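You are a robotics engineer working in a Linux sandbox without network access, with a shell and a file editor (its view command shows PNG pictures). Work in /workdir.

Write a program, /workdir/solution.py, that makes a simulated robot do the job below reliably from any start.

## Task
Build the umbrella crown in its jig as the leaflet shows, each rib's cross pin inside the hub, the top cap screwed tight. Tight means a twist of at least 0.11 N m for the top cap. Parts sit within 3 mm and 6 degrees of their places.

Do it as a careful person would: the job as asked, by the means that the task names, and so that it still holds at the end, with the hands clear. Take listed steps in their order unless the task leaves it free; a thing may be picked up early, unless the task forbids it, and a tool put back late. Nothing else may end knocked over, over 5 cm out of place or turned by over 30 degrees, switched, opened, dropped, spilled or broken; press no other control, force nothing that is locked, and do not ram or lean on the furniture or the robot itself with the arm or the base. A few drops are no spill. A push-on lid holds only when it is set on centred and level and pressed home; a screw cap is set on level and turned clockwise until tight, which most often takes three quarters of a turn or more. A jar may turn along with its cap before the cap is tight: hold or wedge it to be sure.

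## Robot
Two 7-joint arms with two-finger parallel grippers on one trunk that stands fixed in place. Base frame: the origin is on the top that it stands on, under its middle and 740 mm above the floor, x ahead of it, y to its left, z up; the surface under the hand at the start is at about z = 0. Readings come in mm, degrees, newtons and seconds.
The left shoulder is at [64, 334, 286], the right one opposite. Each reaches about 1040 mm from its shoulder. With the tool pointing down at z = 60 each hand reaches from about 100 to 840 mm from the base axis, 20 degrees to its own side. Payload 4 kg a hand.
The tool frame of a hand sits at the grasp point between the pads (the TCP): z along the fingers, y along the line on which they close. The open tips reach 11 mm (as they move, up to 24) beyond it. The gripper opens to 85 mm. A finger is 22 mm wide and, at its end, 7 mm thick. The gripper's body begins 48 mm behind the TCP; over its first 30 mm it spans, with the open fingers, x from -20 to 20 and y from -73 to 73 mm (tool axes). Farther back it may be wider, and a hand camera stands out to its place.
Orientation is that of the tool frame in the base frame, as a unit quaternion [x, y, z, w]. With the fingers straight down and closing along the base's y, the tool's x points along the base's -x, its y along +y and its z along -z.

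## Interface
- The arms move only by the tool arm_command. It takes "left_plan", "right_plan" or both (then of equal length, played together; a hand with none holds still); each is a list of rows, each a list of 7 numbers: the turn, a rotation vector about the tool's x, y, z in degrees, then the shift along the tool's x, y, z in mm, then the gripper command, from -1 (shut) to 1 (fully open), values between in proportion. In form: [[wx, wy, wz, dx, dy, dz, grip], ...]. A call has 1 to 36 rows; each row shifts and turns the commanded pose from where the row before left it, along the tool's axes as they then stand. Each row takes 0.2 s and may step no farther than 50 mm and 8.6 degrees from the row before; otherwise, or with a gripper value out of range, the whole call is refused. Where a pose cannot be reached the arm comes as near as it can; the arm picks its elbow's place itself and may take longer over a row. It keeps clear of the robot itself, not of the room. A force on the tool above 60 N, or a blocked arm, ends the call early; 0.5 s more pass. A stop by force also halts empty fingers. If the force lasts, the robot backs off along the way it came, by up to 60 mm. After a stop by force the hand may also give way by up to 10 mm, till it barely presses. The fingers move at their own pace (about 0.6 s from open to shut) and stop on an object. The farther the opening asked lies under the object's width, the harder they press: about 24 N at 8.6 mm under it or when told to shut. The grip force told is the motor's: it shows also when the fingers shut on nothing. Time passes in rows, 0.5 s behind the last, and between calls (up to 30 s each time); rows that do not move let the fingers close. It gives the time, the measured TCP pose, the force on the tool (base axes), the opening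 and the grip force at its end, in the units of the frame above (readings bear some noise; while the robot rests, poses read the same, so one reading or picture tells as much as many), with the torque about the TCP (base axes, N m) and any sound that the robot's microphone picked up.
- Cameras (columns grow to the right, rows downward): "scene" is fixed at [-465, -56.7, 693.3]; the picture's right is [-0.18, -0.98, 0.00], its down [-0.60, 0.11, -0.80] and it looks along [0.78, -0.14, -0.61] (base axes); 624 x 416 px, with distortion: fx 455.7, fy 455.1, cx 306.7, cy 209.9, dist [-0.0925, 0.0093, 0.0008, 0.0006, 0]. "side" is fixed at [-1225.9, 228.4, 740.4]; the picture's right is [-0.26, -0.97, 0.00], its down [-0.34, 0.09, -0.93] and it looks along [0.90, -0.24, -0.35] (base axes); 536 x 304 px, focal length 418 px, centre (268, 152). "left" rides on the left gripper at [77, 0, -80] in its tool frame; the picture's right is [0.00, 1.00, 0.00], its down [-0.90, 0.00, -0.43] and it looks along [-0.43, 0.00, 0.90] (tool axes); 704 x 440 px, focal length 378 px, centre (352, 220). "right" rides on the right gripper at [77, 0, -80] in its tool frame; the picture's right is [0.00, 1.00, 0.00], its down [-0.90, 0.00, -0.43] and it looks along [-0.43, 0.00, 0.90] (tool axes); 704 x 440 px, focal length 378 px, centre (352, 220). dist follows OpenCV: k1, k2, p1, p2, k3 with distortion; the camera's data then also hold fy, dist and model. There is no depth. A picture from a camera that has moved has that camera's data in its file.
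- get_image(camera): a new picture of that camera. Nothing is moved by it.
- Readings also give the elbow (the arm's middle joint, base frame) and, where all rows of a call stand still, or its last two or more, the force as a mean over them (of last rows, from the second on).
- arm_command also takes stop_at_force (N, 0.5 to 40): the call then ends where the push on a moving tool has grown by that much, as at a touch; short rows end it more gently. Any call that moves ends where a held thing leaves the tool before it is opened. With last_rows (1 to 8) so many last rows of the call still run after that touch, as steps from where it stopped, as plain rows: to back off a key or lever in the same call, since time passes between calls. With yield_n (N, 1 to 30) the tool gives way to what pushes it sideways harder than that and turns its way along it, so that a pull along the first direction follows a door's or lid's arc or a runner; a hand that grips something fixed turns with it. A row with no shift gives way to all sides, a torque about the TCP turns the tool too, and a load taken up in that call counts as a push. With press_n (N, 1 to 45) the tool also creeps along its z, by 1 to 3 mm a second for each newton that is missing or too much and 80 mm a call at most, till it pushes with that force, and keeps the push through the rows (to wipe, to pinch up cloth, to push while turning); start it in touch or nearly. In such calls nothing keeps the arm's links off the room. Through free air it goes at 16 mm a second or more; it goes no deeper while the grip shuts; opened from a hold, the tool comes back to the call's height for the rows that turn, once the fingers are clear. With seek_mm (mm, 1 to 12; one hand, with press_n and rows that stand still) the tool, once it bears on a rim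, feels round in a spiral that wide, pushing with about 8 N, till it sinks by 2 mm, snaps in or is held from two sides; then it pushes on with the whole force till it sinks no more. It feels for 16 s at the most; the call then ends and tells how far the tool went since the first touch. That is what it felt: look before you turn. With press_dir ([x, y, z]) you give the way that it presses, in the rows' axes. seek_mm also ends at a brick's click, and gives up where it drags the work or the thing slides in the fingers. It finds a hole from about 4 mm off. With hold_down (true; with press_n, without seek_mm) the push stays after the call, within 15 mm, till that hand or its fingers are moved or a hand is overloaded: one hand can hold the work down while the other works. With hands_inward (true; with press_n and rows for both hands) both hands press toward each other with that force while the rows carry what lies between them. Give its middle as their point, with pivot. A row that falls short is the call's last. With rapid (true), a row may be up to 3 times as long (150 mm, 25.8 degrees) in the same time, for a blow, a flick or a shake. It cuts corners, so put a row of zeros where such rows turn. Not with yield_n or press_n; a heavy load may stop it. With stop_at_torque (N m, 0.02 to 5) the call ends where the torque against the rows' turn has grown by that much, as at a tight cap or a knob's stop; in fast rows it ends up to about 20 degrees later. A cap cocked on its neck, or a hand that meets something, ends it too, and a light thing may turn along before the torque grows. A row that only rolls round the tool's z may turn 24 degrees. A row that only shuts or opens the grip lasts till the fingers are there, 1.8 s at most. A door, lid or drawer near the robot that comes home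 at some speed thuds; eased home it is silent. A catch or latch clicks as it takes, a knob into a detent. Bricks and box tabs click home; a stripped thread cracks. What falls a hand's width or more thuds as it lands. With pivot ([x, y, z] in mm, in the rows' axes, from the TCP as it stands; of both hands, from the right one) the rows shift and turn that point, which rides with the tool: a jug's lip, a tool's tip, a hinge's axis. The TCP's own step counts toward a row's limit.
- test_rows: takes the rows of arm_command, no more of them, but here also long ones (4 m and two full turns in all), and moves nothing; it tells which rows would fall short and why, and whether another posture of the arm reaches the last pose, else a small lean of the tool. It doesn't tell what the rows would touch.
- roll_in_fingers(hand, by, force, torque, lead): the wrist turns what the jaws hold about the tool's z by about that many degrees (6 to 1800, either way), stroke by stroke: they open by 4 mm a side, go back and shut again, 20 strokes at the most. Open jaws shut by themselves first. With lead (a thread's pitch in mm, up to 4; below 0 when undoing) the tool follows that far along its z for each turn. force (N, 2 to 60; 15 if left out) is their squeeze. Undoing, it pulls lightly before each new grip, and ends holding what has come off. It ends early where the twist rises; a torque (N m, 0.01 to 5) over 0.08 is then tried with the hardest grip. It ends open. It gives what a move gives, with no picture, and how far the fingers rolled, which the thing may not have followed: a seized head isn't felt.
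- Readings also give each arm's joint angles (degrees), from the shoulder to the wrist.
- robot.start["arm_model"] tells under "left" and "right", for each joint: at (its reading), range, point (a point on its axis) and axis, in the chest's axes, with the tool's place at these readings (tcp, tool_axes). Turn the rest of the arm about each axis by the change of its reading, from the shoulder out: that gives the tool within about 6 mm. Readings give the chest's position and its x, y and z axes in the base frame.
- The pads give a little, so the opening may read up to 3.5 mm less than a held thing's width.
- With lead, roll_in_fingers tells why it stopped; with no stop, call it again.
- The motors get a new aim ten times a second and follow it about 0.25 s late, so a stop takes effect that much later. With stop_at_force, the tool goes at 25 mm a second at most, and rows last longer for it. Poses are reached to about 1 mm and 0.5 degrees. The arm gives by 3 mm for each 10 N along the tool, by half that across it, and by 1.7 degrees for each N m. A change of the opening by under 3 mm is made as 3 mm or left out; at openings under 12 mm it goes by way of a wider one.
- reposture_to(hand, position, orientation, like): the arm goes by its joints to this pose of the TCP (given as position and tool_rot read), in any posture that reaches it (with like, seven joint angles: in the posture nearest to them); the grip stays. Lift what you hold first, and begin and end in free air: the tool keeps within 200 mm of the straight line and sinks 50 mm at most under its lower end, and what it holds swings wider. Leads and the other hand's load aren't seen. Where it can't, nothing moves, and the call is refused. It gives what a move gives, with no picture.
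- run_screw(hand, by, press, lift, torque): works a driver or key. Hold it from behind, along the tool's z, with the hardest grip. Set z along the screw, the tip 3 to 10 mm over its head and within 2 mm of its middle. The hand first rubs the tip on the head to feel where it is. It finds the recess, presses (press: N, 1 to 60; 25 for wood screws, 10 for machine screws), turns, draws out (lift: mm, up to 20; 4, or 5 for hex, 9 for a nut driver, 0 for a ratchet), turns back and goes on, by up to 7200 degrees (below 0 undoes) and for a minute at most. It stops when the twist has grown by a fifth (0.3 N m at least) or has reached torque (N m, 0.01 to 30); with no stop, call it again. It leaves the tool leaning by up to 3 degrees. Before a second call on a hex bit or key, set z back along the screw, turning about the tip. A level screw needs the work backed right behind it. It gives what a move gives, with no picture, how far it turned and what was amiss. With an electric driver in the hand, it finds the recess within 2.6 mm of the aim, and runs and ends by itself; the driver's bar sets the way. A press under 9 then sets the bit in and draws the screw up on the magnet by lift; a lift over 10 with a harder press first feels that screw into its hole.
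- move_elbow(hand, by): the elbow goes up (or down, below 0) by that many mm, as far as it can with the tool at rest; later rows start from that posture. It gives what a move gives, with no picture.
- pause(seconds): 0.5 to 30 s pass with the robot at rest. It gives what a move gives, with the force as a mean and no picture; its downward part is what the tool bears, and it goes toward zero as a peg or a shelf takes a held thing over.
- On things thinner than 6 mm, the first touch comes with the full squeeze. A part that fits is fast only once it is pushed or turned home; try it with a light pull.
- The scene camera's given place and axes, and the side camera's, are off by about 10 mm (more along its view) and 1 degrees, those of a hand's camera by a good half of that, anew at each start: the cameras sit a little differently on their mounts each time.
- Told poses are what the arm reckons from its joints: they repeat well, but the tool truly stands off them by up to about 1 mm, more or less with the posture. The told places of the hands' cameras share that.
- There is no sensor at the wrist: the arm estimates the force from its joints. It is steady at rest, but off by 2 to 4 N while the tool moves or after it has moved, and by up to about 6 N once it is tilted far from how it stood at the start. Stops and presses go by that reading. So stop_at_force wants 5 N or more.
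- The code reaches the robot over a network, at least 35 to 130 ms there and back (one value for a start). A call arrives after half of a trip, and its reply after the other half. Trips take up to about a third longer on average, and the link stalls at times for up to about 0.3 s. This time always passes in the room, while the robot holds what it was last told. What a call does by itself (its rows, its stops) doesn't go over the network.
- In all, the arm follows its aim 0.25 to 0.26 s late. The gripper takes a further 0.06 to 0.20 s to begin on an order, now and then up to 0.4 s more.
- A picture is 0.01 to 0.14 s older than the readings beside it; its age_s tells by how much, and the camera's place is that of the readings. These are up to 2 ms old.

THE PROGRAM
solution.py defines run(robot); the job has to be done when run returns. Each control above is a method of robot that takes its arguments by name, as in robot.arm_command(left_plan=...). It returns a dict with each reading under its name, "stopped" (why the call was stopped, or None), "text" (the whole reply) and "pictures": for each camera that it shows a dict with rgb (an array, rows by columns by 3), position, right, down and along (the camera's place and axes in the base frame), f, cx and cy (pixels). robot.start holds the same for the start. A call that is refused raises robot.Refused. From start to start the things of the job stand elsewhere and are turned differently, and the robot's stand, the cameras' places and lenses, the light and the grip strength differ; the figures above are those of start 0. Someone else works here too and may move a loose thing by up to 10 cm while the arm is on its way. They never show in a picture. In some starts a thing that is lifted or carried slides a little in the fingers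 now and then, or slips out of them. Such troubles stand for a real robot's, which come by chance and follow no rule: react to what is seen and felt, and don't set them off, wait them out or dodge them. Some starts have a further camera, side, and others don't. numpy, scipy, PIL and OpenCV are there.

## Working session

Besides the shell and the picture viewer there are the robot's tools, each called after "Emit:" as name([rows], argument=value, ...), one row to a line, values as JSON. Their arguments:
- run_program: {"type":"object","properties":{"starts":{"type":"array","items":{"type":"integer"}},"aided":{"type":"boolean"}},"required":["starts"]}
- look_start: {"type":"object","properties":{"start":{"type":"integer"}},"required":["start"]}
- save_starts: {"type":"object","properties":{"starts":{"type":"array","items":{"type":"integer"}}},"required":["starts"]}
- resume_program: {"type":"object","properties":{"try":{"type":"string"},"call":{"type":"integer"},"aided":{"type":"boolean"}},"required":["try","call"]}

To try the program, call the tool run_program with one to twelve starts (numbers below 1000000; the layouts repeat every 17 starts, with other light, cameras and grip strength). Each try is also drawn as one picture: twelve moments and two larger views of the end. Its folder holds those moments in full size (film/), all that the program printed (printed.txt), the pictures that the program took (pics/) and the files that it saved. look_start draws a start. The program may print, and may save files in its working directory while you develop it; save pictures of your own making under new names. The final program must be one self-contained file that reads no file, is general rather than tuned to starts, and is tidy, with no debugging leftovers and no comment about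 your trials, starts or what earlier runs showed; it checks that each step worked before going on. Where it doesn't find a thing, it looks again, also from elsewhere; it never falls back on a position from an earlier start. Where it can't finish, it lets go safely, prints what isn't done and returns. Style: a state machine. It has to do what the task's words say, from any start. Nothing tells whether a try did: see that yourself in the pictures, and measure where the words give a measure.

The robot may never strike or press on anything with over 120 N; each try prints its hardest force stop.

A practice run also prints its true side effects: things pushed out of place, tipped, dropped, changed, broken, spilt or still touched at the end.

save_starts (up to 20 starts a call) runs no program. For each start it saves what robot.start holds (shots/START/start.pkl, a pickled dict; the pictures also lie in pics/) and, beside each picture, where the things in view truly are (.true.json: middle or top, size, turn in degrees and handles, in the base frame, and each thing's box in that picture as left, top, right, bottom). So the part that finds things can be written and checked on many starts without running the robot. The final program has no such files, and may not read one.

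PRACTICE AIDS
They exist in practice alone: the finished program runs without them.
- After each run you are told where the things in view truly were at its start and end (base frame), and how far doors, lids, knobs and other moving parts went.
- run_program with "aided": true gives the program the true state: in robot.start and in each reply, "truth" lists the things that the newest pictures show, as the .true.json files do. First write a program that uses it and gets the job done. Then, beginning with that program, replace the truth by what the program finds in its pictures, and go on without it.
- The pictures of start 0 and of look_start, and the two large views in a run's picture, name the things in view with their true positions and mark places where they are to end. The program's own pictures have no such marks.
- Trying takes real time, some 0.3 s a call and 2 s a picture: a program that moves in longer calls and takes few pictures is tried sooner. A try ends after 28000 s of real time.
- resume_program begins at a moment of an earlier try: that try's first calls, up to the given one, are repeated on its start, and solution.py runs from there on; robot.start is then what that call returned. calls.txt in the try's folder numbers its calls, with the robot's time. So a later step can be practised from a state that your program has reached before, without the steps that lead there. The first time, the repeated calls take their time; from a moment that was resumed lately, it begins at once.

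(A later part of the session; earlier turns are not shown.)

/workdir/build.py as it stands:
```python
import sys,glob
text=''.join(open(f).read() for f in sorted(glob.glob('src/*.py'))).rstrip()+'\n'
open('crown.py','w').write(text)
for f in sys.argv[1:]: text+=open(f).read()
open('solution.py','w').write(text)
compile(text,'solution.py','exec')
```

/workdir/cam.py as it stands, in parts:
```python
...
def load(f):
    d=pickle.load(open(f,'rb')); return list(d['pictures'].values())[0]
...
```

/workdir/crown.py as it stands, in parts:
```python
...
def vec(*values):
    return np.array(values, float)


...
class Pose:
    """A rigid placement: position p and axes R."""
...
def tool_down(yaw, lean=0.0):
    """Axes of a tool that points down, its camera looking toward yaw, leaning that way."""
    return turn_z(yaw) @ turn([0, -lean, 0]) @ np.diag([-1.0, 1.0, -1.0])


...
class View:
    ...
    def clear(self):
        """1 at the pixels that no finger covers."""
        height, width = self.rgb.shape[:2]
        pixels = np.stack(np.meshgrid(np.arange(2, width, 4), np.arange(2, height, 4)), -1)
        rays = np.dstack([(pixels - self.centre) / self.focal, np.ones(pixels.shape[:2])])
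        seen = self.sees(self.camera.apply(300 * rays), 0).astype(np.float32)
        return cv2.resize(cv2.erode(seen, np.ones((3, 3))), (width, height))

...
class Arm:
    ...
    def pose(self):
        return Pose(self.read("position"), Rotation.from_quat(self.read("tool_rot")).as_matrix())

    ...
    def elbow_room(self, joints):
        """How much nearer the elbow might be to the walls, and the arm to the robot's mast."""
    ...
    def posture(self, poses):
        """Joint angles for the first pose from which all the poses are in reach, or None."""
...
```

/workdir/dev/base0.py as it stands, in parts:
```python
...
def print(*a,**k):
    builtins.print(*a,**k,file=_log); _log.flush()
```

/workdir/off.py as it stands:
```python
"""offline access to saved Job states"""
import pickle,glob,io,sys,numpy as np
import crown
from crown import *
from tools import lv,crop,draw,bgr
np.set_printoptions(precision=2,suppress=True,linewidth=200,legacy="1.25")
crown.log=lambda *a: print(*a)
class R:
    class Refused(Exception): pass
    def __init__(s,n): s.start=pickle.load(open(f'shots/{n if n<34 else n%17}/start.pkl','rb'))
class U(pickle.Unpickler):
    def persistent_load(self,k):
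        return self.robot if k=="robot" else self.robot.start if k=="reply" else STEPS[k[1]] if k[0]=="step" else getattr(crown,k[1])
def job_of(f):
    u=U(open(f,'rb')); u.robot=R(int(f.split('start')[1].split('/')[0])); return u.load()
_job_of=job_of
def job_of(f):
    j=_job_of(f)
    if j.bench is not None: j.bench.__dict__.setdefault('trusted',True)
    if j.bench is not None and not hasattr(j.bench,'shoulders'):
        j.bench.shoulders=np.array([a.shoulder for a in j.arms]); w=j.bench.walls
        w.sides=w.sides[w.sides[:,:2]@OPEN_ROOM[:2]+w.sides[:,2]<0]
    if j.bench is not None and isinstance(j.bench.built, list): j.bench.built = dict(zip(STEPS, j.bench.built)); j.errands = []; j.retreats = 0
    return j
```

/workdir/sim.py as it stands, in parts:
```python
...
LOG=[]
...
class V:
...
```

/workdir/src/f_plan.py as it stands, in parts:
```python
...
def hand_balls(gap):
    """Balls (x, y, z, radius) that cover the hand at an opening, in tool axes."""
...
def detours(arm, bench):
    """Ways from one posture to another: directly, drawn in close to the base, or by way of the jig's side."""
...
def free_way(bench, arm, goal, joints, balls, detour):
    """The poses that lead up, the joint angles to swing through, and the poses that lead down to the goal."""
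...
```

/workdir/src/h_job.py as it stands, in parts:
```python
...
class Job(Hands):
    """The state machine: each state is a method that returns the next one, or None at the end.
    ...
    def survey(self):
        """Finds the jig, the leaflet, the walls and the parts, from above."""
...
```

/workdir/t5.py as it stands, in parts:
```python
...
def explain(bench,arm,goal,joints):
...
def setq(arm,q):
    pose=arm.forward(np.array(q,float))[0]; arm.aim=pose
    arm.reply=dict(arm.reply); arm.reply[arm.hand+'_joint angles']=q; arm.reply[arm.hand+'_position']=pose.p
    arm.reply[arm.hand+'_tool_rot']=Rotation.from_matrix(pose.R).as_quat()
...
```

```bash
cd /workdir && python3 build.py dev/wrap.py && cat > t52.py <<'EOF'
from sim import *
import os
class R:
    Refused=KeyError
def look(self): return V()
for d in sorted(glob.glob('shots/*/start.pkl'),key=lambda f:int(f.split('/')[1])):
    s=pickle.load(open(d,'rb')); r=R(); r.start=s
    out=[]
    for troubles in (0,1,2,3):
        j=Job(r); j.troubles=troubles
        for a in j.arms: a.job=j; a.reply=dict(a.reply)
        LOG.clear()
        crown.find_jig=lambda views: None
        try: j.survey()
        except Trouble as t: out.append(str(t)[:22] if 'jig' not in str(t) else 'ok')
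        if any(l[0]=='SHORT' for l in LOG): out.append('SHORT')
    print(d.split('/')[1],int(d.split('/')[1])%17,[ (a.home.round().astype(int).tolist(), round(a.__class__(r,a.hand).pose.tilt)) for a in j.arms],out)
EOF
time python3 t52.py
```

```text
0 0 [([394, -519, 330], 0), ([457, -51, 390], 0)] ['ok', 'ok', 'ok', 'ok']
1 1 [([376, -16, 391], 0), ([449, 440, 376], 0)] ['ok', 'ok', 'ok', 'ok']
2 2 [([407, -633, 336], 0), ([456, -59, 396], 0)] ['ok', 'ok', 'ok', 'ok']
3 3 [([456, -62, 376], 0), ([400, 226, 368], 0)] ['ok', 'ok', 'ok', 'ok']
4 4 [([375, -30, 317], 0), ([419, 467, 374], 0)] ['ok', 'ok', 'ok', 'ok']
5 5 [([459, -27, 366], 0), ([447, 440, 335], 0)] ['ok', 'ok', 'ok', 'ok']
6 6 [([376, 6, 350], 0), ([462, 548, 328], 0)] ['ok', 'ok', 'ok', 'ok']
7 7 [([376, -27, 386], 0), ([446, 465, 326], 0)] ['ok', 'ok', 'ok', 'ok']
8 8 [([376, 19, 326], 0), ([430, 457, 288], 0)] ['ok', 'ok', 'ok', 'ok']
9 9 [([376, 6, 332], 0), ([512, 478, 325], 0)] ['ok', 'ok', 'ok', 'ok']
10 10 [([376, -18, 354], 0), ([487, 487, 299], 0)] ['ok', 'ok', 'ok', 'ok']
11 11 [([376, 16, 336], 0), ([370, 507, 366], 0)] ['ok', 'ok', 'ok', 'ok']
12 12 [([371, -57, 343], 0), ([406, 361, 341], 0)] ['ok', 'ok', 'ok', 'ok']
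13 13 [([376, -11, 304], 0), ([456, 412, 363], 0)] ['ok', 'ok', 'ok', 'ok']
14 14 [([373, 44, 345], 0), ([392, 428, 302], 0)] ['ok', 'ok', 'ok', 'ok']
15 15 [([376, 5, 335], 0), ([451, 520, 332], 0)] ['ok', 'ok', 'ok', 'ok']
16 16 [([376, 3, 291], 0), ([418, 467, 388], 0)] ['ok', 'ok', 'ok', 'ok']
17 0 [([434, -442, 296], 0), ([536, -87, 311], 0)] ['ok', 'ok', 'ok', 'ok']
18 1 [([376, -13, 331], 0), ([461, 426, 368], 0)] ['ok', 'ok', 'ok', 'ok']
19 2 [([420, -624, 286], 0), ([542, -40, 322], 0)] ['ok', 'ok', 'ok', 'ok']
20 3 [([373, -50, 301], 0), ([508, 387, 302], 0)] ['ok', 'ok', 'ok', 'ok']
21 4 [([376, 9, 367], 0), ([338, 311, 371], 0)] ['ok', 'ok', 'ok', 'ok']
22 5 [([375, 34, 266], 0), ([417, 468, 394], 0)] ['ok', 'ok', 'ok', 'ok']
23 6 [([373, 55, 351], 0), ([336, 505, 391], 0)] ['ok', 'ok', 'ok', 'ok']
24 7 [([376, -19, 301], 0), ([507, 525, 305], 0)] ['ok', 'ok', 'ok', 'ok']
25 8 [([375, 33, 266], 0), ([463, 452, 290], 0)] ['ok', 'ok', 'ok', 'ok']
26 9 [([376, 17, 304], 0), ([440, 492, 394], 0)] ['ok', 'ok', 'ok', 'ok']
27 10 [([376, 15, 356], 0), ([428, 458, 332], 0)] ['ok', 'ok', 'ok', 'ok']
28 11 [([372, 56, 315], 0), ([470, 454, 376], 0)] ['ok', 'ok', 'ok', 'ok']
29 12 [([372, -50, 318], 0), ([448, 439, 350], 0)] ['ok', 'ok', 'ok', 'ok']
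30 13 [([377, 0, 333], 0), ([460, 441, 315], 0)] ['ok', 'ok', 'ok', 'ok']
31 14 [([374, 41, 293], 0), ([402, 482, 388], 0)] ['ok', 'ok', 'ok', 'ok']
32 15 [([376, -20, 383], 0), ([342, 307, 376], 0)] ['ok', 'ok', 'ok', 'ok']
33 16 [([376, 15, 378], 0), ([405, 429, 318], 0)] ['ok', 'ok', 'ok', 'ok']
388 14 [([376, 19, 380], 0), ([360, 514, 356], 0)] ['ok', 'ok', 'ok', 'ok']
394 3 [([365, -91, 395], 0), ([472, 268, 325], 0)] ['ok', 'ok', 'ok', 'ok']
1000 14 [([373, 50, 266], 0), ([350, 520, 354], 0)] ['ok', 'ok', 'ok', 'ok']
1001 15 [([376, -12, 328], 0), ([440, 511, 344], 0)] ['ok', 'ok', 'ok', 'ok']
1002 16 [([373, 46, 329], 0), ([449, 538, 308], 0)] ['ok', 'ok', 'ok', 'ok']
1003 0 [([447, -440, 331], 0), ([538, -77, 293], 0)] ['ok', 'ok', 'ok', 'ok']
1004 1 [([459, -38, 364], 0), ([409, 359, 368], 0)] ['ok', 'ok', 'ok', 'ok']
1005 2 [([442, -551, 297], 0), ([538, -74, 298], 0)] ['ok', 'ok', 'ok', 'ok']
1006 3 [([449, -102, 306], 0), ([479, 405, 363], 0)] ['ok', 'ok', 'ok', 'ok']
1007 4 [([460, -16, 370], 0), ([442, 399, 382], 0)] ['ok', 'ok', 'ok', 'ok']
1008 5 [([376, -6, 351], 0), ([490, 461, 344], 0)] ['ok', 'ok', 'ok', 'ok']
1009 6 [([373, 42, 310], 0), ([436, 450, 334], 0)] ['ok', 'ok', 'ok', 'ok']
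1010 7 [([376, -12, 325], 0), ([414, 352, 391], 0)] ['ok', 'ok', 'ok', 'ok']
1011 8 [([375, 32, 333], 0), ([405, 435, 366], 0)] ['ok', 'ok', 'ok', 'ok']
1012 9 [([376, 21, 353], 0), ([454, 432, 330], 0)] ['ok', 'ok', 'ok', 'ok']
1013 10 [([376, -16, 394], 0), ([407, 482, 340], 0)] ['ok', 'ok', 'ok', 'ok']
1014 11 [([374, 40, 321], 0), ([381, 457, 335], 0)] ['ok', 'ok', 'ok', 'ok']
1015 12 [([370, -70, 384], 0), ([483, 395, 287], 0)] ['ok', 'ok', 'ok', 'ok']
1016 13 [([375, 33, 362], 0), ([389, 491, 356], 0)] ['ok', 'ok', 'ok', 'ok']
1017 14 [([376, 11, 266], 0), ([493, 526, 308], 0)] ['ok', 'ok', 'ok', 'ok']
1018 15 [([375, 30, 266], 0), ([434, 425, 390], 0)] ['ok', 'ok', 'ok', 'ok']
1019 16 [([372, 57, 330], 0), ([457, 517, 349], 0)] ['ok', 'ok', 'ok', 'ok']
real	0m6.859s
user	0m6.711s
sys	0m0.156s
```

```bash
cd /workdir && ls runs/051_start408/*.pkl | grep -v "/v" | head -20; cat > t53.py <<'EOF'
from t5 import *
j=job_of(sorted(glob.glob('runs/051_start408/s*_search.pkl'))[1])
arm=j.arms[0]; setq(arm,[-20,-32,0,128,1,37,90]); arm.reply['right_finger_gap']=85
print(arm.elbow_room(arm.joints))
goal=Pose(vec(340,-150,385),tool_down(0)); q=arm.posture([goal])
explain(j.bench,arm,goal,q)
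balls=hand_balls(85)
for d in detours(arm,j.bench):
    w=free_way(j.bench,arm,goal,q,balls,d); print(w and [x.round() for x in w[1]])
EOF
python3 t53.py
```

```text
runs/051_start408/s0000_survey.pkl
runs/051_start408/s0016_recover.pkl
runs/051_start408/s0016_survey.pkl
runs/051_start408/s0041_approach.pkl
runs/051_start408/s0041_choose.pkl
runs/051_start408/s0044_descend.pkl
runs/051_start408/s0046_grasp.pkl
runs/051_start408/s0051_carry.pkl
runs/051_start408/s0051_route.pkl
runs/051_start408/s0054_seat.pkl
runs/051_start408/s0057_release.pkl
runs/051_start408/s0060_advance.pkl
runs/051_start408/s0060_begin.pkl
runs/051_start408/s0060_choose.pkl
runs/051_start408/s0060_search.pkl
runs/051_start408/s0072_search.pkl
runs/051_start408/s0074_recover.pkl
runs/051_start408/s0075_choose.pkl
runs/051_start408/s0075_recover.pkl
runs/051_start408/s0075_search.pkl
178.82846922084786
from [-20. -32.   0. 128.   1.  37.  90.] [ 356.32 -439.9   398.58] to [ 33.   3.   0.  90.  -0.  88. 147.] [ 340. -150.  385.]
160 [ 33.   3.   0.  90.  -0.  88. 147.] (-19.2, 'ARM_ROOM', array([  60., -330.]), array([   0.,    0., -305.,   60.]), array([ 148., -361.,  607.]), '0/40') aloft (-19.2, 'ARM_ROOM') 179
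235 [ 33.   3.   0.  90.  -0.  88. 147.] (-19.2, 'ARM_ROOM', array([  60., -330.]), array([   0.,    0., -305.,   60.]), array([ 148., -361.,  607.]), '0/40') aloft (-19.2, 'ARM_ROOM') 179
310 [ 33.   3.   0.  90.  -0.  88. 147.] (-19.2, 'ARM_ROOM', array([  60., -330.]), array([   0.,    0., -305.,   60.]), array([ 148., -361.,  607.]), '0/40') aloft (-19.2, 'ARM_ROOM') 179
385 [ 33.   3.   0.  90.  -0.  88. 147.] (-19.2, 'ARM_ROOM', array([  60., -330.]), array([   0.,    0., -305.,   60.]), array([ 148., -361.,  607.]), '0/40') aloft (-19.2, 'ARM_ROOM') 179
460 [ 33.   3.   0.  75.  -0. 102. 147.] (-19.2, 'ARM_ROOM', array([  60., -330.]), array([   0.,    0., -305.,   60.]), array([ 148., -361.,  668.]), '0/40') aloft (-19.2, 'ARM_ROOM') 179
None
None
None
None
None
None
None
None
None
```

```bash
cd /workdir && cp src_051/f_plan.py src/f_plan.py && python3 build.py dev/wrap.py && diff -r src src_051; rm -rf src_052; cp -r src src_052
```

```text
diff -r src/h_job.py src_051/h_job.py
45,51c45,52
<         free = [arm for arm in self.arms if not arm.parked]
<         for arm in free:
<             arm.move(arm.raised(arm.aim, 400))
<         for self.arm in free:
<             aside = 90 * heading(self.troubles * 120) * (self.troubles > 0)
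<             self.views += self.look_round(self.arm.raised(Pose(self.arm.home + aside, tool_down(0)), 400).p)
<             self.park(self.arms[0])
---
>         for arm in self.arms:
>             arm.move(arm.aim.at_height(400))
>         if self.views:
>             self.views += self.look_round(self.arm.aim.p + 90 * heading(self.troubles * 120))
>         else:
>             for self.arm in self.arms:
>                 self.views += self.look_round(self.arm.aim.p)
>                 self.park(self.arms[0])
```

Emit:
run_program(starts=[408,421,422,423,424,425,426,427,428,429,430,431])

```text
start 408: the program ran to its end; ended at 966 s after 384 calls; force stops 0; side effects: none; picture: runs/053_start408/film.png
truly, at the start (base frame, mm): umbrella shaft middle [264.0, 81.0, 65.0], turned -23.0 degrees; black runner middle [6.0, -86.0, 16.0], turned -57.0 degrees; buffer spring middle [51.0, -170.0, 10.0], turned 46.0 degrees; slotted hub middle [198.0, -73.0, 10.0], turned -38.0 degrees; brass lock plate middle [218.0, 195.0, 5.0], turned 147.0 degrees; red washer middle [137.0, -112.0, 3.0], turned -130.0 degrees; umbrella rib middle [340.0, -332.0, 15.0], turned 53.0 degrees; umbrella rib middle [364.0, -350.0, 15.0], turned 51.0 degrees; umbrella rib middle [387.0, -369.0, 15.0], turned 52.0 degrees; umbrella rib middle [411.0, -387.0, 15.0], turned 54.0 degrees; umbrella rib middle [435.0, -406.0, 15.0], turned 52.0 degrees; umbrella rib middle [458.0, -424.0, 15.0], turned 51.0 degrees; top cap middle [171.0, -5.0, 9.0], turned 116.0 degrees; crown leaflet middle [564.0, -73.0, 133.0], turned -49.0 degrees; rib rest middle [397.0, -381.0, 6.0], turned -38.0 degrees; shaft stand middle [264.0, 81.0, 13.0], turned -23.0 degrees
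truly, at the end (base frame, mm): umbrella shaft middle [336.0, -152.0, 71.0], turned -47.0 degrees; black runner middle [336.0, -152.0, 50.0], turned -29.0 degrees; buffer spring middle [336.0, -152.0, 76.0], turned 61.0 degrees; slotted hub middle [336.0, -152.0, 98.0], turned -43.0 degrees; brass lock plate middle [336.0, -152.0, 113.0], turned 95.0 degrees; red washer middle [336.0, -152.0, 121.0], turned -179.0 degrees; umbrella rib middle [397.0, -136.0, 106.0], turned 14.0 degrees; umbrella rib middle [352.0, -91.0, 106.0], turned 74.0 degrees; umbrella rib middle [291.0, -107.0, 106.0], turned 135.0 degrees; umbrella rib middle [274.0, -168.0, 106.0], turned -166.0 degrees; umbrella rib middle [380.0, -197.0, 106.0], turned -46.0 degrees; umbrella rib middle [319.0, -213.0, 106.0], turned -106.0 degrees; top cap middle [336.0, -152.0, 132.0], turned 80.0 degrees; crown leaflet middle [564.0, -73.0, 133.0], turned -49.0 degrees; rib rest middle [397.0, -381.0, 6.0], turned -38.0 degrees; shaft stand middle [264.0, 81.0, 13.0], turned -23.0 degrees
The crown is built.

start 421: the program ran to its end; ended at 807 s after 359 calls; force stops 0; side effects: none; picture: runs/053_start421/film.png
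truly, at the start (base frame, mm): umbrella shaft middle [302.0, 254.0, 65.0], turned -112.0 degrees; black runner middle [407.0, 219.0, 16.0], turned -124.0 degrees; buffer spring middle [127.0, 420.0, 10.0], turned -116.0 degrees; slotted hub middle [283.0, 448.0, 10.0], turned -131.0 degrees; brass lock plate middle [175.0, 170.0, 5.0], turned -82.0 degrees; red washer middle [258.0, 342.0, 3.0], turned 120.0 degrees; umbrella rib middle [260.0, -67.0, 15.0], turned 10.0 degrees; umbrella rib middle [265.0, -97.0, 15.0], turned 8.0 degrees; umbrella rib middle [270.0, -126.0, 15.0], turned 9.0 degrees; umbrella rib middle [275.0, -156.0, 15.0], turned 11.0 degrees; umbrella rib middle [280.0, -186.0, 15.0], turned 9.0 degrees; umbrella rib middle [284.0, -215.0, 15.0], turned 8.0 degrees; top cap middle [408.0, 276.0, 9.0], turned -17.0 degrees; crown leaflet middle [577.0, 97.0, 133.0], turned -96.0 degrees; rib rest middle [269.0, -142.0, 6.0], turned -81.0 degrees; shaft stand middle [302.0, 254.0, 13.0], turned -112.0 degrees
truly, at the end (base frame, mm): umbrella shaft middle [330.0, 105.0, 71.0], turned -93.0 degrees; black runner middle [330.0, 105.0, 50.0], turned -126.0 degrees; buffer spring middle [330.0, 105.0, 76.0], turned 140.0 degrees; slotted hub middle [330.0, 105.0, 98.0], turned -150.0 degrees; brass lock plate middle [330.0, 105.0, 113.0], turned -84.0 degrees; red washer middle [330.0, 105.0, 121.0], turned 120.0 degrees; umbrella rib middle [385.0, 136.0, 106.0], turned 30.0 degrees; umbrella rib middle [330.0, 168.0, 106.0], turned 90.0 degrees; umbrella rib middle [275.0, 74.0, 106.0], turned -150.0 degrees; umbrella rib middle [330.0, 42.0, 106.0], turned -90.0 degrees; umbrella rib middle [384.0, 73.0, 106.0], turned -30.0 degrees;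 umbrella rib middle [276.0, 137.0, 106.0], turned 150.0 degrees; top cap middle [330.0, 105.0, 132.0], turned -55.0 degrees; shaft stand middle [302.0, 254.0, 13.0], turned -112.0 degrees; crown leaflet middle [577.0, 97.0, 133.0], turned -96.0 degrees; rib rest middle [269.0, -142.0, 6.0], turned -81.0 degrees
The crown is built.

start 422: the program ran to its end; ended at 860 s after 405 calls; force stops 0; side effects: none; picture: runs/053_start422/film.png
truly, at the start (base frame, mm): umbrella shaft middle [421.0, 341.0, 65.0], turned -109.0 degrees; black runner middle [451.0, 215.0, 16.0], turned 173.0 degrees; buffer spring middle [384.0, 409.0, 10.0], turned 21.0 degrees; slotted hub middle [209.0, 141.0, 10.0], turned 156.0 degrees; brass lock plate middle [141.0, 535.0, 5.0], turned -73.0 degrees; red washer middle [321.0, 293.0, 3.0], turned 53.0 degrees; umbrella rib middle [153.0, -9.0, 15.0], turned 34.0 degrees; umbrella rib middle [170.0, -34.0, 15.0], turned 32.0 degrees; umbrella rib middle [186.0, -59.0, 15.0], turned 33.0 degrees; umbrella rib middle [202.0, -85.0, 15.0], turned 34.0 degrees; umbrella rib middle [218.0, -110.0, 15.0], turned 33.0 degrees; umbrella rib middle [235.0, -135.0, 15.0], turned 32.0 degrees; top cap middle [276.0, 341.0, 9.0], turned -80.0 degrees; rib rest middle [191.0, -74.0, 6.0], turned -57.0 degrees; shaft stand middle [421.0, 341.0, 13.0], turned -109.0 degrees; crown leaflet middle [626.0, 255.0, 133.0], turned -88.0 degrees
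truly, at the end (base frame, mm): umbrella shaft middle [330.0, 155.0, 71.0], turned -89.0 degrees; black runner middle [330.0, 155.0, 50.0], turned 177.0 degrees; buffer spring middle [330.0, 155.0, 76.0], turned 7.0 degrees; slotted hub middle [330.0, 155.0, 98.0], turned 153.0 degrees; brass lock plate middle [330.0, 155.0, 113.0], turned -127.0 degrees; red washer middle [330.0, 155.0, 121.0], turned 44.0 degrees; umbrella rib middle [385.0, 187.0, 106.0], turned 29.0 degrees; umbrella rib middle [275.0, 187.0, 106.0], turned 149.0 degrees; umbrella rib middle [275.0, 123.0, 106.0], turned -151.0 degrees; umbrella rib middle [330.0, 218.0, 106.0], turned 89.0 degrees; umbrella rib middle [330.0, 92.0, 106.0], turned -90.0 degrees; umbrella rib middle [385.0, 123.0, 106.0], turned -31.0 degrees; top cap middle [330.0, 155.0, 132.0], turned -112.0 degrees; shaft stand middle [421.0, 341.0, 13.0], turned -109.0 degrees; crown leaflet middle [626.0, 255.0, 133.0], turned -88.0 degrees; rib rest middle [191.0, -74.0, 6.0], turned -57.0 degrees
The crown is built.

start 423: the program ran to its end; ended at 912 s after 422 calls; force stops 0; side effects: none; picture: runs/053_start423/film.png
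truly, at the start (base frame, mm): umbrella shaft middle [297.0, 319.0, 65.0], turned -100.0 degrees; black runner middle [326.0, 398.0, 16.0], turned 63.0 degrees; buffer spring middle [421.0, 389.0, 10.0], turned 96.0 degrees; slotted hub middle [459.0, 5.0, 10.0], turned -145.0 degrees; brass lock plate middle [219.0, 529.0, 5.0], turned 121.0 degrees; red washer middle [268.0, 391.0, 3.0], turned -58.0 degrees; umbrella rib middle [222.0, 29.0, 15.0], turned -10.0 degrees; umbrella rib middle [216.0, -1.0, 15.0], turned -12.0 degrees; umbrella rib middle [210.0, -30.0, 15.0], turned -11.0 degrees; umbrella rib middle [204.0, -59.0, 15.0], turned -10.0 degrees; umbrella rib middle [198.0, -89.0, 15.0], turned -11.0 degrees; umbrella rib middle [192.0, -118.0, 15.0], turned -12.0 degrees; top cap middle [542.0, 420.0, 9.0], turned 119.0 degrees; tied white cord middle [230.0, 809.0, 4.0]; tied white cord middle [230.0, 842.0, 5.0]; tied white cord middle [231.0, 877.0, 5.0]
truly, at the end (base frame, mm): umbrella shaft middle [330.0, 155.0, 71.0], turned -93.0 degrees; black runner middle [330.0, 155.0, 50.0], turned 45.0 degrees; buffer spring middle [330.0, 155.0, 76.0], turned 83.0 degrees; slotted hub middle [330.0, 155.0, 98.0], turned -150.0 degrees; brass lock plate middle [330.0, 155.0, 113.0], turned 53.0 degrees; red washer middle [330.0, 155.0, 121.0], turned -91.0 degrees; umbrella rib middle [385.0, 186.0, 106.0], turned 30.0 degrees; umbrella rib middle [330.0, 218.0, 106.0], turned 90.0 degrees; umbrella rib middle [330.0, 92.0, 106.0], turned -90.0 degrees; umbrella rib middle [275.0, 124.0, 106.0], turned -150.0 degrees; umbrella rib middle [276.0, 187.0, 106.0], turned 150.0 degrees; umbrella rib middle [384.0, 123.0, 106.0], turned -30.0 degrees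; top cap middle [330.0, 155.0, 132.0], turned 66.0 degrees; shaft stand middle [297.0, 319.0, 13.0], turned -100.0 degrees; crown leaflet middle [617.0, 74.0, 133.0], turned -91.0 degrees; rib rest middle [202.0, -44.0, 6.0], turned -101.0 degrees
The crown is built.

start 424: the program ran to its end; ended at 895 s after 425 calls; force stops 0; side effects: none; picture: runs/053_start424/film.png
truly, at the start (base frame, mm): umbrella shaft middle [303.0, 397.0, 65.0], turned -69.0 degrees; black runner middle [379.0, 422.0, 16.0], turned -151.0 degrees; buffer spring middle [435.0, 219.0, 10.0], turned -160.0 degrees; slotted hub middle [55.0, 207.0, 10.0], turned -8.0 degrees; brass lock plate middle [337.0, 323.0, 5.0], turned 104.0 degrees; red washer middle [232.0, 423.0, 3.0], turned 51.0 degrees; umbrella rib middle [325.0, -28.0, 15.0], turned -33.0 degrees; umbrella rib middle [308.0, -53.0, 15.0], turned -35.0 degrees; umbrella rib middle [291.0, -78.0, 15.0], turned -34.0 degrees; umbrella rib middle [274.0, -103.0, 15.0], turned -33.0 degrees; umbrella rib middle [257.0, -128.0, 15.0], turned -34.0 degrees; umbrella rib middle [240.0, -152.0, 15.0], turned -35.0 degrees; top cap middle [196.0, 482.0, 9.0], turned -40.0 degrees; rib rest middle [279.0, -88.0, 6.0], turned -124.0 degrees; crown leaflet middle [605.0, 158.0, 133.0], turned -86.0 degrees; shaft stand middle [303.0, 397.0, 13.0], turned -69.0 degrees
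truly, at the end (base frame, mm): umbrella shaft middle [330.0, 155.0, 71.0], turned -93.0 degrees; black runner middle [330.0, 155.0, 50.0], turned -180.0 degrees; buffer spring middle [330.0, 155.0, 76.0], turned -120.0 degrees; slotted hub middle [330.0, 155.0, 98.0], turned 31.0 degrees; brass lock plate middle [330.0, 155.0, 113.0], turned 105.0 degrees; red washer middle [330.0, 155.0, 121.0], turned 23.0 degrees; umbrella rib middle [330.0, 218.0, 106.0], turned 90.0 degrees; umbrella rib middle [385.0, 187.0, 106.0], turned 30.0 degrees; umbrella rib middle [275.0, 187.0, 106.0], turned 150.0 degrees; umbrella rib middle [275.0, 124.0, 106.0], turned -150.0 degrees; umbrella rib middle [385.0, 123.0, 106.0], turned -30.0 degrees; umbrella rib middle [330.0, 92.0, 106.0], turned -90.0 degrees; top cap middle [330.0, 155.0, 132.0], turned -139.0 degrees; crown leaflet middle [605.0, 158.0, 133.0], turned -86.0 degrees; shaft stand middle [302.0, 397.0, 13.0], turned -69.0 degrees; rib rest middle [279.0, -88.0, 6.0], turned -124.0 degrees
The crown is built.

start 425: the program ran to its end; ended at 985 s after 432 calls; force stops 0; side effects: none; picture: runs/053_start425/film.png
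truly, at the start (base frame, mm): umbrella shaft middle [264.0, 81.0, 65.0], turned -23.0 degrees; black runner middle [6.0, -86.0, 16.0], turned -57.0 degrees; buffer spring middle [51.0, -170.0, 10.0], turned 46.0 degrees; slotted hub middle [198.0, -73.0, 10.0], turned -38.0 degrees; brass lock plate middle [218.0, 195.0, 5.0], turned 147.0 degrees; red washer middle [137.0, -112.0, 3.0], turned -130.0 degrees; umbrella rib middle [340.0, -332.0, 15.0], turned 53.0 degrees; umbrella rib middle [364.0, -350.0, 15.0], turned 51.0 degrees; umbrella rib middle [387.0, -369.0, 15.0], turned 52.0 degrees; umbrella rib middle [411.0, -387.0, 15.0], turned 54.0 degrees; umbrella rib middle [435.0, -406.0, 15.0], turned 52.0 degrees; umbrella rib middle [458.0, -424.0, 15.0], turned 51.0 degrees; top cap middle [171.0, -5.0, 9.0], turned 116.0 degrees; crown leaflet middle [564.0, -73.0, 133.0], turned -49.0 degrees; rib rest middle [397.0, -381.0, 6.0], turned -38.0 degrees; shaft stand middle [264.0, 81.0, 13.0], turned -23.0 degrees
truly, at the end (base frame, mm): umbrella shaft middle [336.0, -152.0, 71.0], turned -48.0 degrees; black runner middle [336.0, -152.0, 50.0], turned -89.0 degrees; buffer spring middle [336.0, -152.0, 76.0], turned -9.0 degrees; slotted hub middle [336.0, -152.0, 98.0], turned -44.0 degrees; brass lock plate middle [336.0, -152.0, 113.0], turned -79.0 degrees; umbrella rib middle [397.0, -136.0, 106.0], turned 15.0 degrees; umbrella rib middle [352.0, -91.0, 106.0], turned 75.0 degrees; umbrella rib middle [291.0, -106.0, 106.0], turned 135.0 degrees; umbrella rib middle [275.0, -168.0, 106.0], turned -165.0 degrees; umbrella rib middle [380.0, -197.0, 106.0], turned -45.0 degrees; umbrella rib middle [319.0, -213.0, 106.0], turned -105.0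 degrees; top cap middle [336.0, -152.0, 132.0], turned 80.0 degrees; crown leaflet middle [564.0, -73.0, 133.0], turned -49.0 degrees; rib rest middle [397.0, -381.0, 6.0], turned -38.0 degrees; shaft stand middle [264.0, 81.0, 13.0], turned -23.0 degrees
truly, parts that move: white tip turns from 0 (shut) to 90 (open) degrees: -5 at the start, -5 to -5 on the way, -5 at the end
The crown is built.

start 426: the program ran to its end; ended at 803 s after 385 calls; force stops 0; side effects: none; picture: runs/053_start426/film.png
truly, at the start (base frame, mm): umbrella shaft middle [238.0, 249.0, 65.0], turned -67.0 degrees; black runner middle [149.0, 498.0, 16.0], turned -35.0 degrees; buffer spring middle [302.0, 296.0, 10.0], turned 147.0 degrees; slotted hub middle [114.0, 7.0, 10.0], turned -20.0 degrees; brass lock plate middle [138.0, 114.0, 5.0], turned 10.0 degrees; red washer middle [383.0, 244.0, 3.0], turned 36.0 degrees; umbrella rib middle [287.0, -65.0, 15.0], turned -36.0 degrees; umbrella rib middle [269.0, -89.0, 15.0], turned -38.0 degrees; umbrella rib middle [252.0, -113.0, 15.0], turned -37.0 degrees; umbrella rib middle [234.0, -137.0, 15.0], turned -35.0 degrees; umbrella rib middle [216.0, -161.0, 15.0], turned -37.0 degrees; umbrella rib middle [198.0, -186.0, 15.0], turned -38.0 degrees; top cap middle [390.0, 404.0, 9.0], turned 112.0 degrees; crown leaflet middle [549.0, 91.0, 133.0], turned -89.0 degrees; rib rest middle [240.0, -123.0, 6.0], turned -127.0 degrees
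truly, at the end (base frame, mm): umbrella shaft middle [280.0, 105.0, 71.0], turned -93.0 degrees; black runner middle [280.0, 105.0, 50.0], turned -126.0 degrees; slotted hub middle [280.0, 105.0, 98.0], turned -30.0 degrees; brass lock plate middle [280.0, 105.0, 113.0], turned 10.0 degrees; umbrella rib middle [335.0, 136.0, 106.0], turned 30.0 degrees; umbrella rib middle [280.0, 168.0, 106.0], turned 90.0 degrees; umbrella rib middle [225.0, 74.0, 106.0], turned -150.0 degrees; umbrella rib middle [225.0, 137.0, 106.0], turned 150.0 degrees; umbrella rib middle [334.0, 73.0, 106.0], turned -30.0 degrees; umbrella rib middle [280.0, 42.0, 106.0], turned -90.0 degrees; top cap middle [280.0, 105.0, 132.0], turned 38.0 degrees; shaft stand middle [238.0, 250.0, 13.0], turned -67.0 degrees; crown leaflet middle [549.0, 91.0, 133.0], turned -89.0 degrees; rib rest middle [240.0, -123.0, 6.0], turned -127.0 degrees
The crown is built.

start 427: the program ran to its end; ended at 898 s after 366 calls; force stops 0; side effects: none; picture: runs/053_start427/film.png
truly, at the start (base frame, mm): umbrella shaft middle [172.0, 19.0, 65.0], turned -48.0 degrees; black runner middle [255.0, 33.0, 16.0], turned -57.0 degrees; buffer spring middle [167.0, 107.0, 10.0], turned -110.0 degrees; slotted hub middle [190.0, -227.0, 10.0], turned 43.0 degrees; brass lock plate middle [197.0, 206.0, 5.0], turned 134.0 degrees; red washer middle [301.0, 135.0, 3.0], turned 75.0 degrees; umbrella rib middle [409.0, -336.0, 15.0], turned 27.0 degrees; umbrella rib middle [422.0, -363.0, 15.0], turned 25.0 degrees; umbrella rib middle [436.0, -389.0, 15.0], turned 26.0 degrees; umbrella rib middle [449.0, -416.0, 15.0], turned 28.0 degrees; umbrella rib middle [462.0, -443.0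, 15.0], turned 26.0 degrees; umbrella rib middle [476.0, -470.0, 15.0], turned 25.0 degrees; top cap middle [61.0, -163.0, 9.0], turned -43.0 degrees; crown leaflet middle [602.0, -37.0, 133.0], turned -44.0 degrees; rib rest middle [439.0, -405.0, 6.0], turned -64.0 degrees
truly, at the end (base frame, mm): umbrella shaft middle [336.0, -152.0, 71.0], turned -48.0 degrees; black runner middle [336.0, -152.0, 50.0], turned -60.0 degrees; slotted hub middle [336.0, -152.0, 98.0], turned 74.0 degrees; brass lock plate middle [336.0, -152.0, 113.0], turned 128.0 degrees; red washer middle [336.0, -152.0, 120.0], turned 71.0 degrees; umbrella rib middle [380.0, -197.0, 106.0], turned -45.0 degrees; umbrella rib middle [397.0, -136.0, 106.0], turned 15.0 degrees; umbrella rib middle [353.0, -91.0, 106.0], turned 75.0 degrees; umbrella rib middle [292.0, -107.0, 106.0], turned 135.0 degrees; umbrella rib middle [275.0, -168.0, 106.0], turned -165.0 degrees; umbrella rib middle [319.0, -213.0, 106.0], turned -105.0 degrees; top cap middle [336.0, -152.0, 132.0], turned -24.0 degrees; crown leaflet middle [602.0, -37.0, 133.0], turned -44.0 degrees; shaft stand middle [172.0, 19.0, 13.0], turned -48.0 degrees; rib rest middle [439.0, -405.0, 6.0], turned -64.0 degrees
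The crown is built.

start 428: the program ran to its end; ended at 1106 s after 504 calls; force stops 0; side effects: none; picture: runs/053_start428/film.png
truly, at the start (base frame, mm): umbrella shaft middle [173.0, 291.0, 65.0], turned -71.0 degrees; black runner middle [177.0, 487.0, 16.0], turned -39.0 degrees; buffer spring middle [369.0, 201.0, 10.0], turned 93.0 degrees; slotted hub middle [140.0, 45.0, 10.0], turned 180.0 degrees; brass lock plate middle [266.0, 314.0, 5.0], turned 125.0 degrees; red washer middle [374.0, 414.0, 3.0], turned 37.0 degrees; umbrella rib middle [382.0, -49.0, 15.0], turned -37.0 degrees; umbrella rib middle [364.0, -73.0, 15.0], turned -39.0 degrees; umbrella rib middle [346.0, -97.0, 15.0], turned -38.0 degrees; umbrella rib middle [327.0, -120.0, 15.0], turned -36.0 degrees; umbrella rib middle [309.0, -144.0, 15.0], turned -38.0 degrees; umbrella rib middle [291.0, -168.0, 15.0], turned -39.0 degrees; top cap middle [368.0, 32.0, 9.0], turned 37.0 degrees; crown leaflet middle [523.0, 239.0, 133.0], turned -91.0 degrees; rib rest middle [334.0, -106.0, 6.0], turned -128.0 degrees; shaft stand middle [173.0, 291.0, 13.0], turned -71.0 degrees
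truly, at the end (base frame, mm): umbrella shaft middle [230.0, 155.0, 71.0], turned -93.0 degrees; black runner middle [230.0, 155.0, 50.0], turned -96.0 degrees; buffer spring middle [230.0, 155.0, 76.0], turned -177.0 degrees; slotted hub middle [230.0, 155.0, 98.0], turned 150.0 degrees; brass lock plate middle [230.0, 155.0, 113.0], turned 125.0 degrees; red washer middle [230.0, 155.0, 121.0], turned 8.0 degrees; umbrella rib middle [230.0, 218.0, 106.0], turned 90.0 degrees; umbrella rib middle [285.0, 186.0, 106.0], turned 30.0 degrees; umbrella rib middle [284.0, 123.0, 106.0], turned -30.0 degrees; umbrella rib middle [175.0, 187.0, 106.0], turned 150.0 degrees; umbrella rib middle [175.0, 124.0, 106.0], turned -150.0 degrees; umbrella rib middle [230.0, 92.0, 106.0], turned -90.0 degrees; top cap middle [230.0, 155.0, 132.0], turned 0.0 degrees; shaft stand middle [173.0, 291.0, 13.0], turned -71.0 degrees; crown leaflet middle [523.0, 239.0, 133.0], turned -91.0 degrees; rib rest middle [334.0, -106.0, 6.0], turned -128.0 degrees
The crown is built.

start 429: the program ran to its end; ended at 795 s after 381 calls; force stops 0; side effects: none; picture: runs/053_start429/film.png
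truly, at the start (base frame, mm): umbrella shaft middle [281.0, 287.0, 65.0], turned -86.0 degrees; black runner middle [339.0, 516.0, 16.0], turned -177.0 degrees; buffer spring middle [357.0, 300.0, 10.0], turned 93.0 degrees; slotted hub middle [178.0, 180.0, 10.0], turned 55.0 degrees; brass lock plate middle [415.0, 263.0, 5.0], turned -26.0 degrees; red washer middle [143.0, 504.0, 3.0], turned 95.0 degrees; umbrella rib middle [308.0, -115.0, 15.0], turned -26.0 degrees; umbrella rib middle [294.0, -142.0, 15.0], turned -28.0 degrees; umbrella rib middle [281.0, -168.0, 15.0], turned -27.0 degrees; umbrella rib middle [267.0, -195.0, 15.0], turned -26.0 degrees; umbrella rib middle [253.0, -222.0, 15.0], turned -27.0 degrees; umbrella rib middle [239.0, -248.0, 15.0], turned -28.0 degrees; top cap middle [289.0, 394.0, 9.0], turned -153.0 degrees; crown leaflet middle [567.0, 28.0, 133.0], turned -88.0 degrees; white tip middle [511.0, 759.0, 15.0], turned to -5.0 degrees (shut 0.0, open 90.0); bare stem middle [396.0, 766.0, 15.0], turned -3.0 degrees
truly, at the end (base frame, mm): umbrella shaft middle [330.0, 105.0, 71.0], turned -94.0 degrees; black runner middle [330.0, 105.0, 50.0], turned 138.0 degrees; slotted hub middle [330.0, 105.0, 98.0], turned 29.0 degrees; brass lock plate middle [330.0, 105.0, 113.0], turned -26.0 degrees; red washer middle [330.0, 105.0, 120.0], turned 19.0 degrees; umbrella rib middle [385.0, 136.0, 106.0], turned 30.0 degrees; umbrella rib middle [275.0, 74.0, 106.0], turned -150.0 degrees; umbrella rib middle [330.0, 168.0, 106.0], turned 90.0 degrees; umbrella rib middle [275.0, 137.0, 106.0], turned 150.0 degrees; umbrella rib middle [329.0, 42.0, 106.0], turned -90.0 degrees; umbrella rib middle [384.0, 73.0, 106.0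], turned -30.0 degrees; top cap middle [330.0, 105.0, 132.0], turned 125.0 degrees; crown leaflet middle [567.0, 28.0, 133.0], turned -88.0 degrees; shaft stand middle [281.0, 287.0, 13.0], turned -86.0 degrees; rib rest middle [270.0, -180.0, 6.0], turned -117.0 degrees
truly, parts that move: white tip turns from 0 (shut) to 90 (open) degrees: -5 at the start, -5 to -5 on the way, -5 at the end
The crown is built.

start 430: the program ran to its end; ended at 2702 s after 860 calls; force stops 0; side effects: none; picture: runs/053_start430/film.png
truly, at the start (base frame, mm): umbrella shaft middle [287.0, 300.0, 65.0], turned -112.0 degrees; black runner middle [219.0, 469.0, 16.0], turned 92.0 degrees; buffer spring middle [343.0, 228.0, 10.0], turned 11.0 degrees; slotted hub middle [395.0, 354.0, 10.0], turned 34.0 degrees; brass lock plate middle [175.0, 392.0, 5.0], turned -96.0 degrees; red washer middle [258.0, 230.0, 3.0], turned 129.0 degrees; umbrella rib middle [132.0, -104.0, 15.0], turned 30.0 degrees; umbrella rib middle [146.0, -131.0, 15.0], turned 28.0 degrees; umbrella rib middle [160.0, -157.0, 15.0], turned 29.0 degrees; umbrella rib middle [175.0, -183.0, 15.0], turned 30.0 degrees; umbrella rib middle [189.0, -210.0, 15.0], turned 29.0 degrees; umbrella rib middle [203.0, -236.0, 15.0], turned 28.0 degrees; top cap middle [118.0, 147.0, 9.0], turned 56.0 degrees; crown leaflet middle [504.0, 94.0, 133.0], turned -92.0 degrees; shaft stand middle [287.0, 300.0, 13.0], turned -112.0 degrees; rib rest middle [164.0, -172.0, 6.0], turned -61.0 degrees
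truly, at the end (base frame, mm): umbrella shaft middle [280.0, 105.0, 71.0], turned -93.0 degrees; black runner middle [280.0, 105.0, 50.0], turned -144.0 degrees; buffer spring middle [280.0, 105.0, 76.0], turned 25.0 degrees; slotted hub middle [280.0, 105.0, 98.0], turned 30.0 degrees; brass lock plate middle [280.0, 105.0, 113.0], turned -101.0 degrees; red washer middle [280.0, 105.0, 121.0], turned 115.0 degrees; umbrella rib middle [335.0, 136.0, 106.0], turned 30.0 degrees; umbrella rib middle [334.0, 73.0, 106.0], turned -30.0 degrees; umbrella rib middle [279.0, 42.0, 106.0], turned -90.0 degrees; umbrella rib middle [280.0, 168.0, 106.0], turned 90.0 degrees; umbrella rib middle [225.0, 137.0, 106.0], turned 150.0 degrees; umbrella rib middle [224.0, 73.0, 106.0], turned -150.0 degrees; top cap middle [280.0, 105.0, 132.0], turned 3.0 degrees; crown leaflet middle [504.0, 94.0, 133.0], turned -92.0 degrees; shaft stand middle [286.0, 300.0, 13.0], turned -112.0 degrees; rib rest middle [164.0, -172.0, 6.0], turned -61.0 degrees
truly, parts that move: white tip turns from 0 (shut) to 90 (open) degrees: -5 at the start, -5 to -5 on the way, -5 at the end; white tip turns from 0 (shut) to 90 (open) degrees: -5 at the start, -5 to -5 on the way, -5 at the end; white tip turns from 0 (shut) to 90 (open) degrees: 8 at the start, 8 to 8 on the way, 8 at the end; white tip turns from 0 (shut) to 90 (open) degrees: 3 at the start, 3 to 3 on the way, 3 at the end
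The crown is built.

start 431: the program ran to its end; ended at 770 s after 362 calls; force stops 0; side effects: none; picture: runs/053_start431/film.png
truly, at the start (base frame, mm): umbrella shaft middle [293.0, 408.0, 65.0], turned -125.0 degrees; black runner middle [413.0, 378.0, 16.0], turned -159.0 degrees; buffer spring middle [354.0, 339.0, 10.0], turned 27.0 degrees; slotted hub middle [418.0, 524.0, 10.0], turned -55.0 degrees; brass lock plate middle [524.0, 450.0, 5.0], turned -114.0 degrees; red washer middle [203.0, 354.0, 3.0], turned -109.0 degrees; umbrella rib middle [218.0, 20.0, 15.0], turned -14.0 degrees; umbrella rib middle [210.0, -9.0, 15.0], turned -16.0 degrees; umbrella rib middle [202.0, -38.0, 15.0], turned -15.0 degrees; umbrella rib middle [194.0, -67.0, 15.0], turned -14.0 degrees; umbrella rib middle [186.0, -96.0, 15.0], turned -15.0 degrees; umbrella rib middle [178.0, -125.0, 15.0], turned -16.0 degrees; top cap middle [394.0, 457.0, 9.0], turned -12.0 degrees; crown leaflet middle [612.0, 135.0, 133.0], turned -85.0 degrees; rib rest middle [194.0, -51.0, 6.0], turned -105.0 degrees; shaft stand middle [293.0, 408.0, 13.0], turned -125.0 degrees
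truly, at the end (base frame, mm): umbrella shaft middle [330.0, 155.0, 71.0], turned -152.0 degrees; black runner middle [330.0, 155.0, 50.0], turned -179.0 degrees; buffer spring middle [330.0, 155.0, 76.0], turned 12.0 degrees; slotted hub middle [330.0, 155.0, 98.0], turned -89.0 degrees; brass lock plate middle [330.0, 156.0, 113.0], turned -120.0 degrees; umbrella rib middle [385.0, 187.0, 106.0], turned 30.0 degrees; umbrella rib middle [330.0, 218.0, 106.0], turned 90.0 degrees; umbrella rib middle [330.0, 92.0, 106.0], turned -90.0 degrees; umbrella rib middle [385.0, 123.0, 106.0], turned -30.0 degrees; umbrella rib middle [276.0, 187.0, 106.0], turned 150.0 degrees; umbrella rib middle [275.0, 124.0, 106.0], turned -150.0 degrees; top cap middle [330.0, 155.0, 132.0], turned -79.0 degrees; crown leaflet middle [612.0, 135.0, 133.0], turned -85.0 degrees; rib rest middle [194.0, -51.0, 6.0], turned -105.0 degrees; shaft stand middle [293.0, 408.0, 13.0], turned -125.0 degrees
The crown is built.
```

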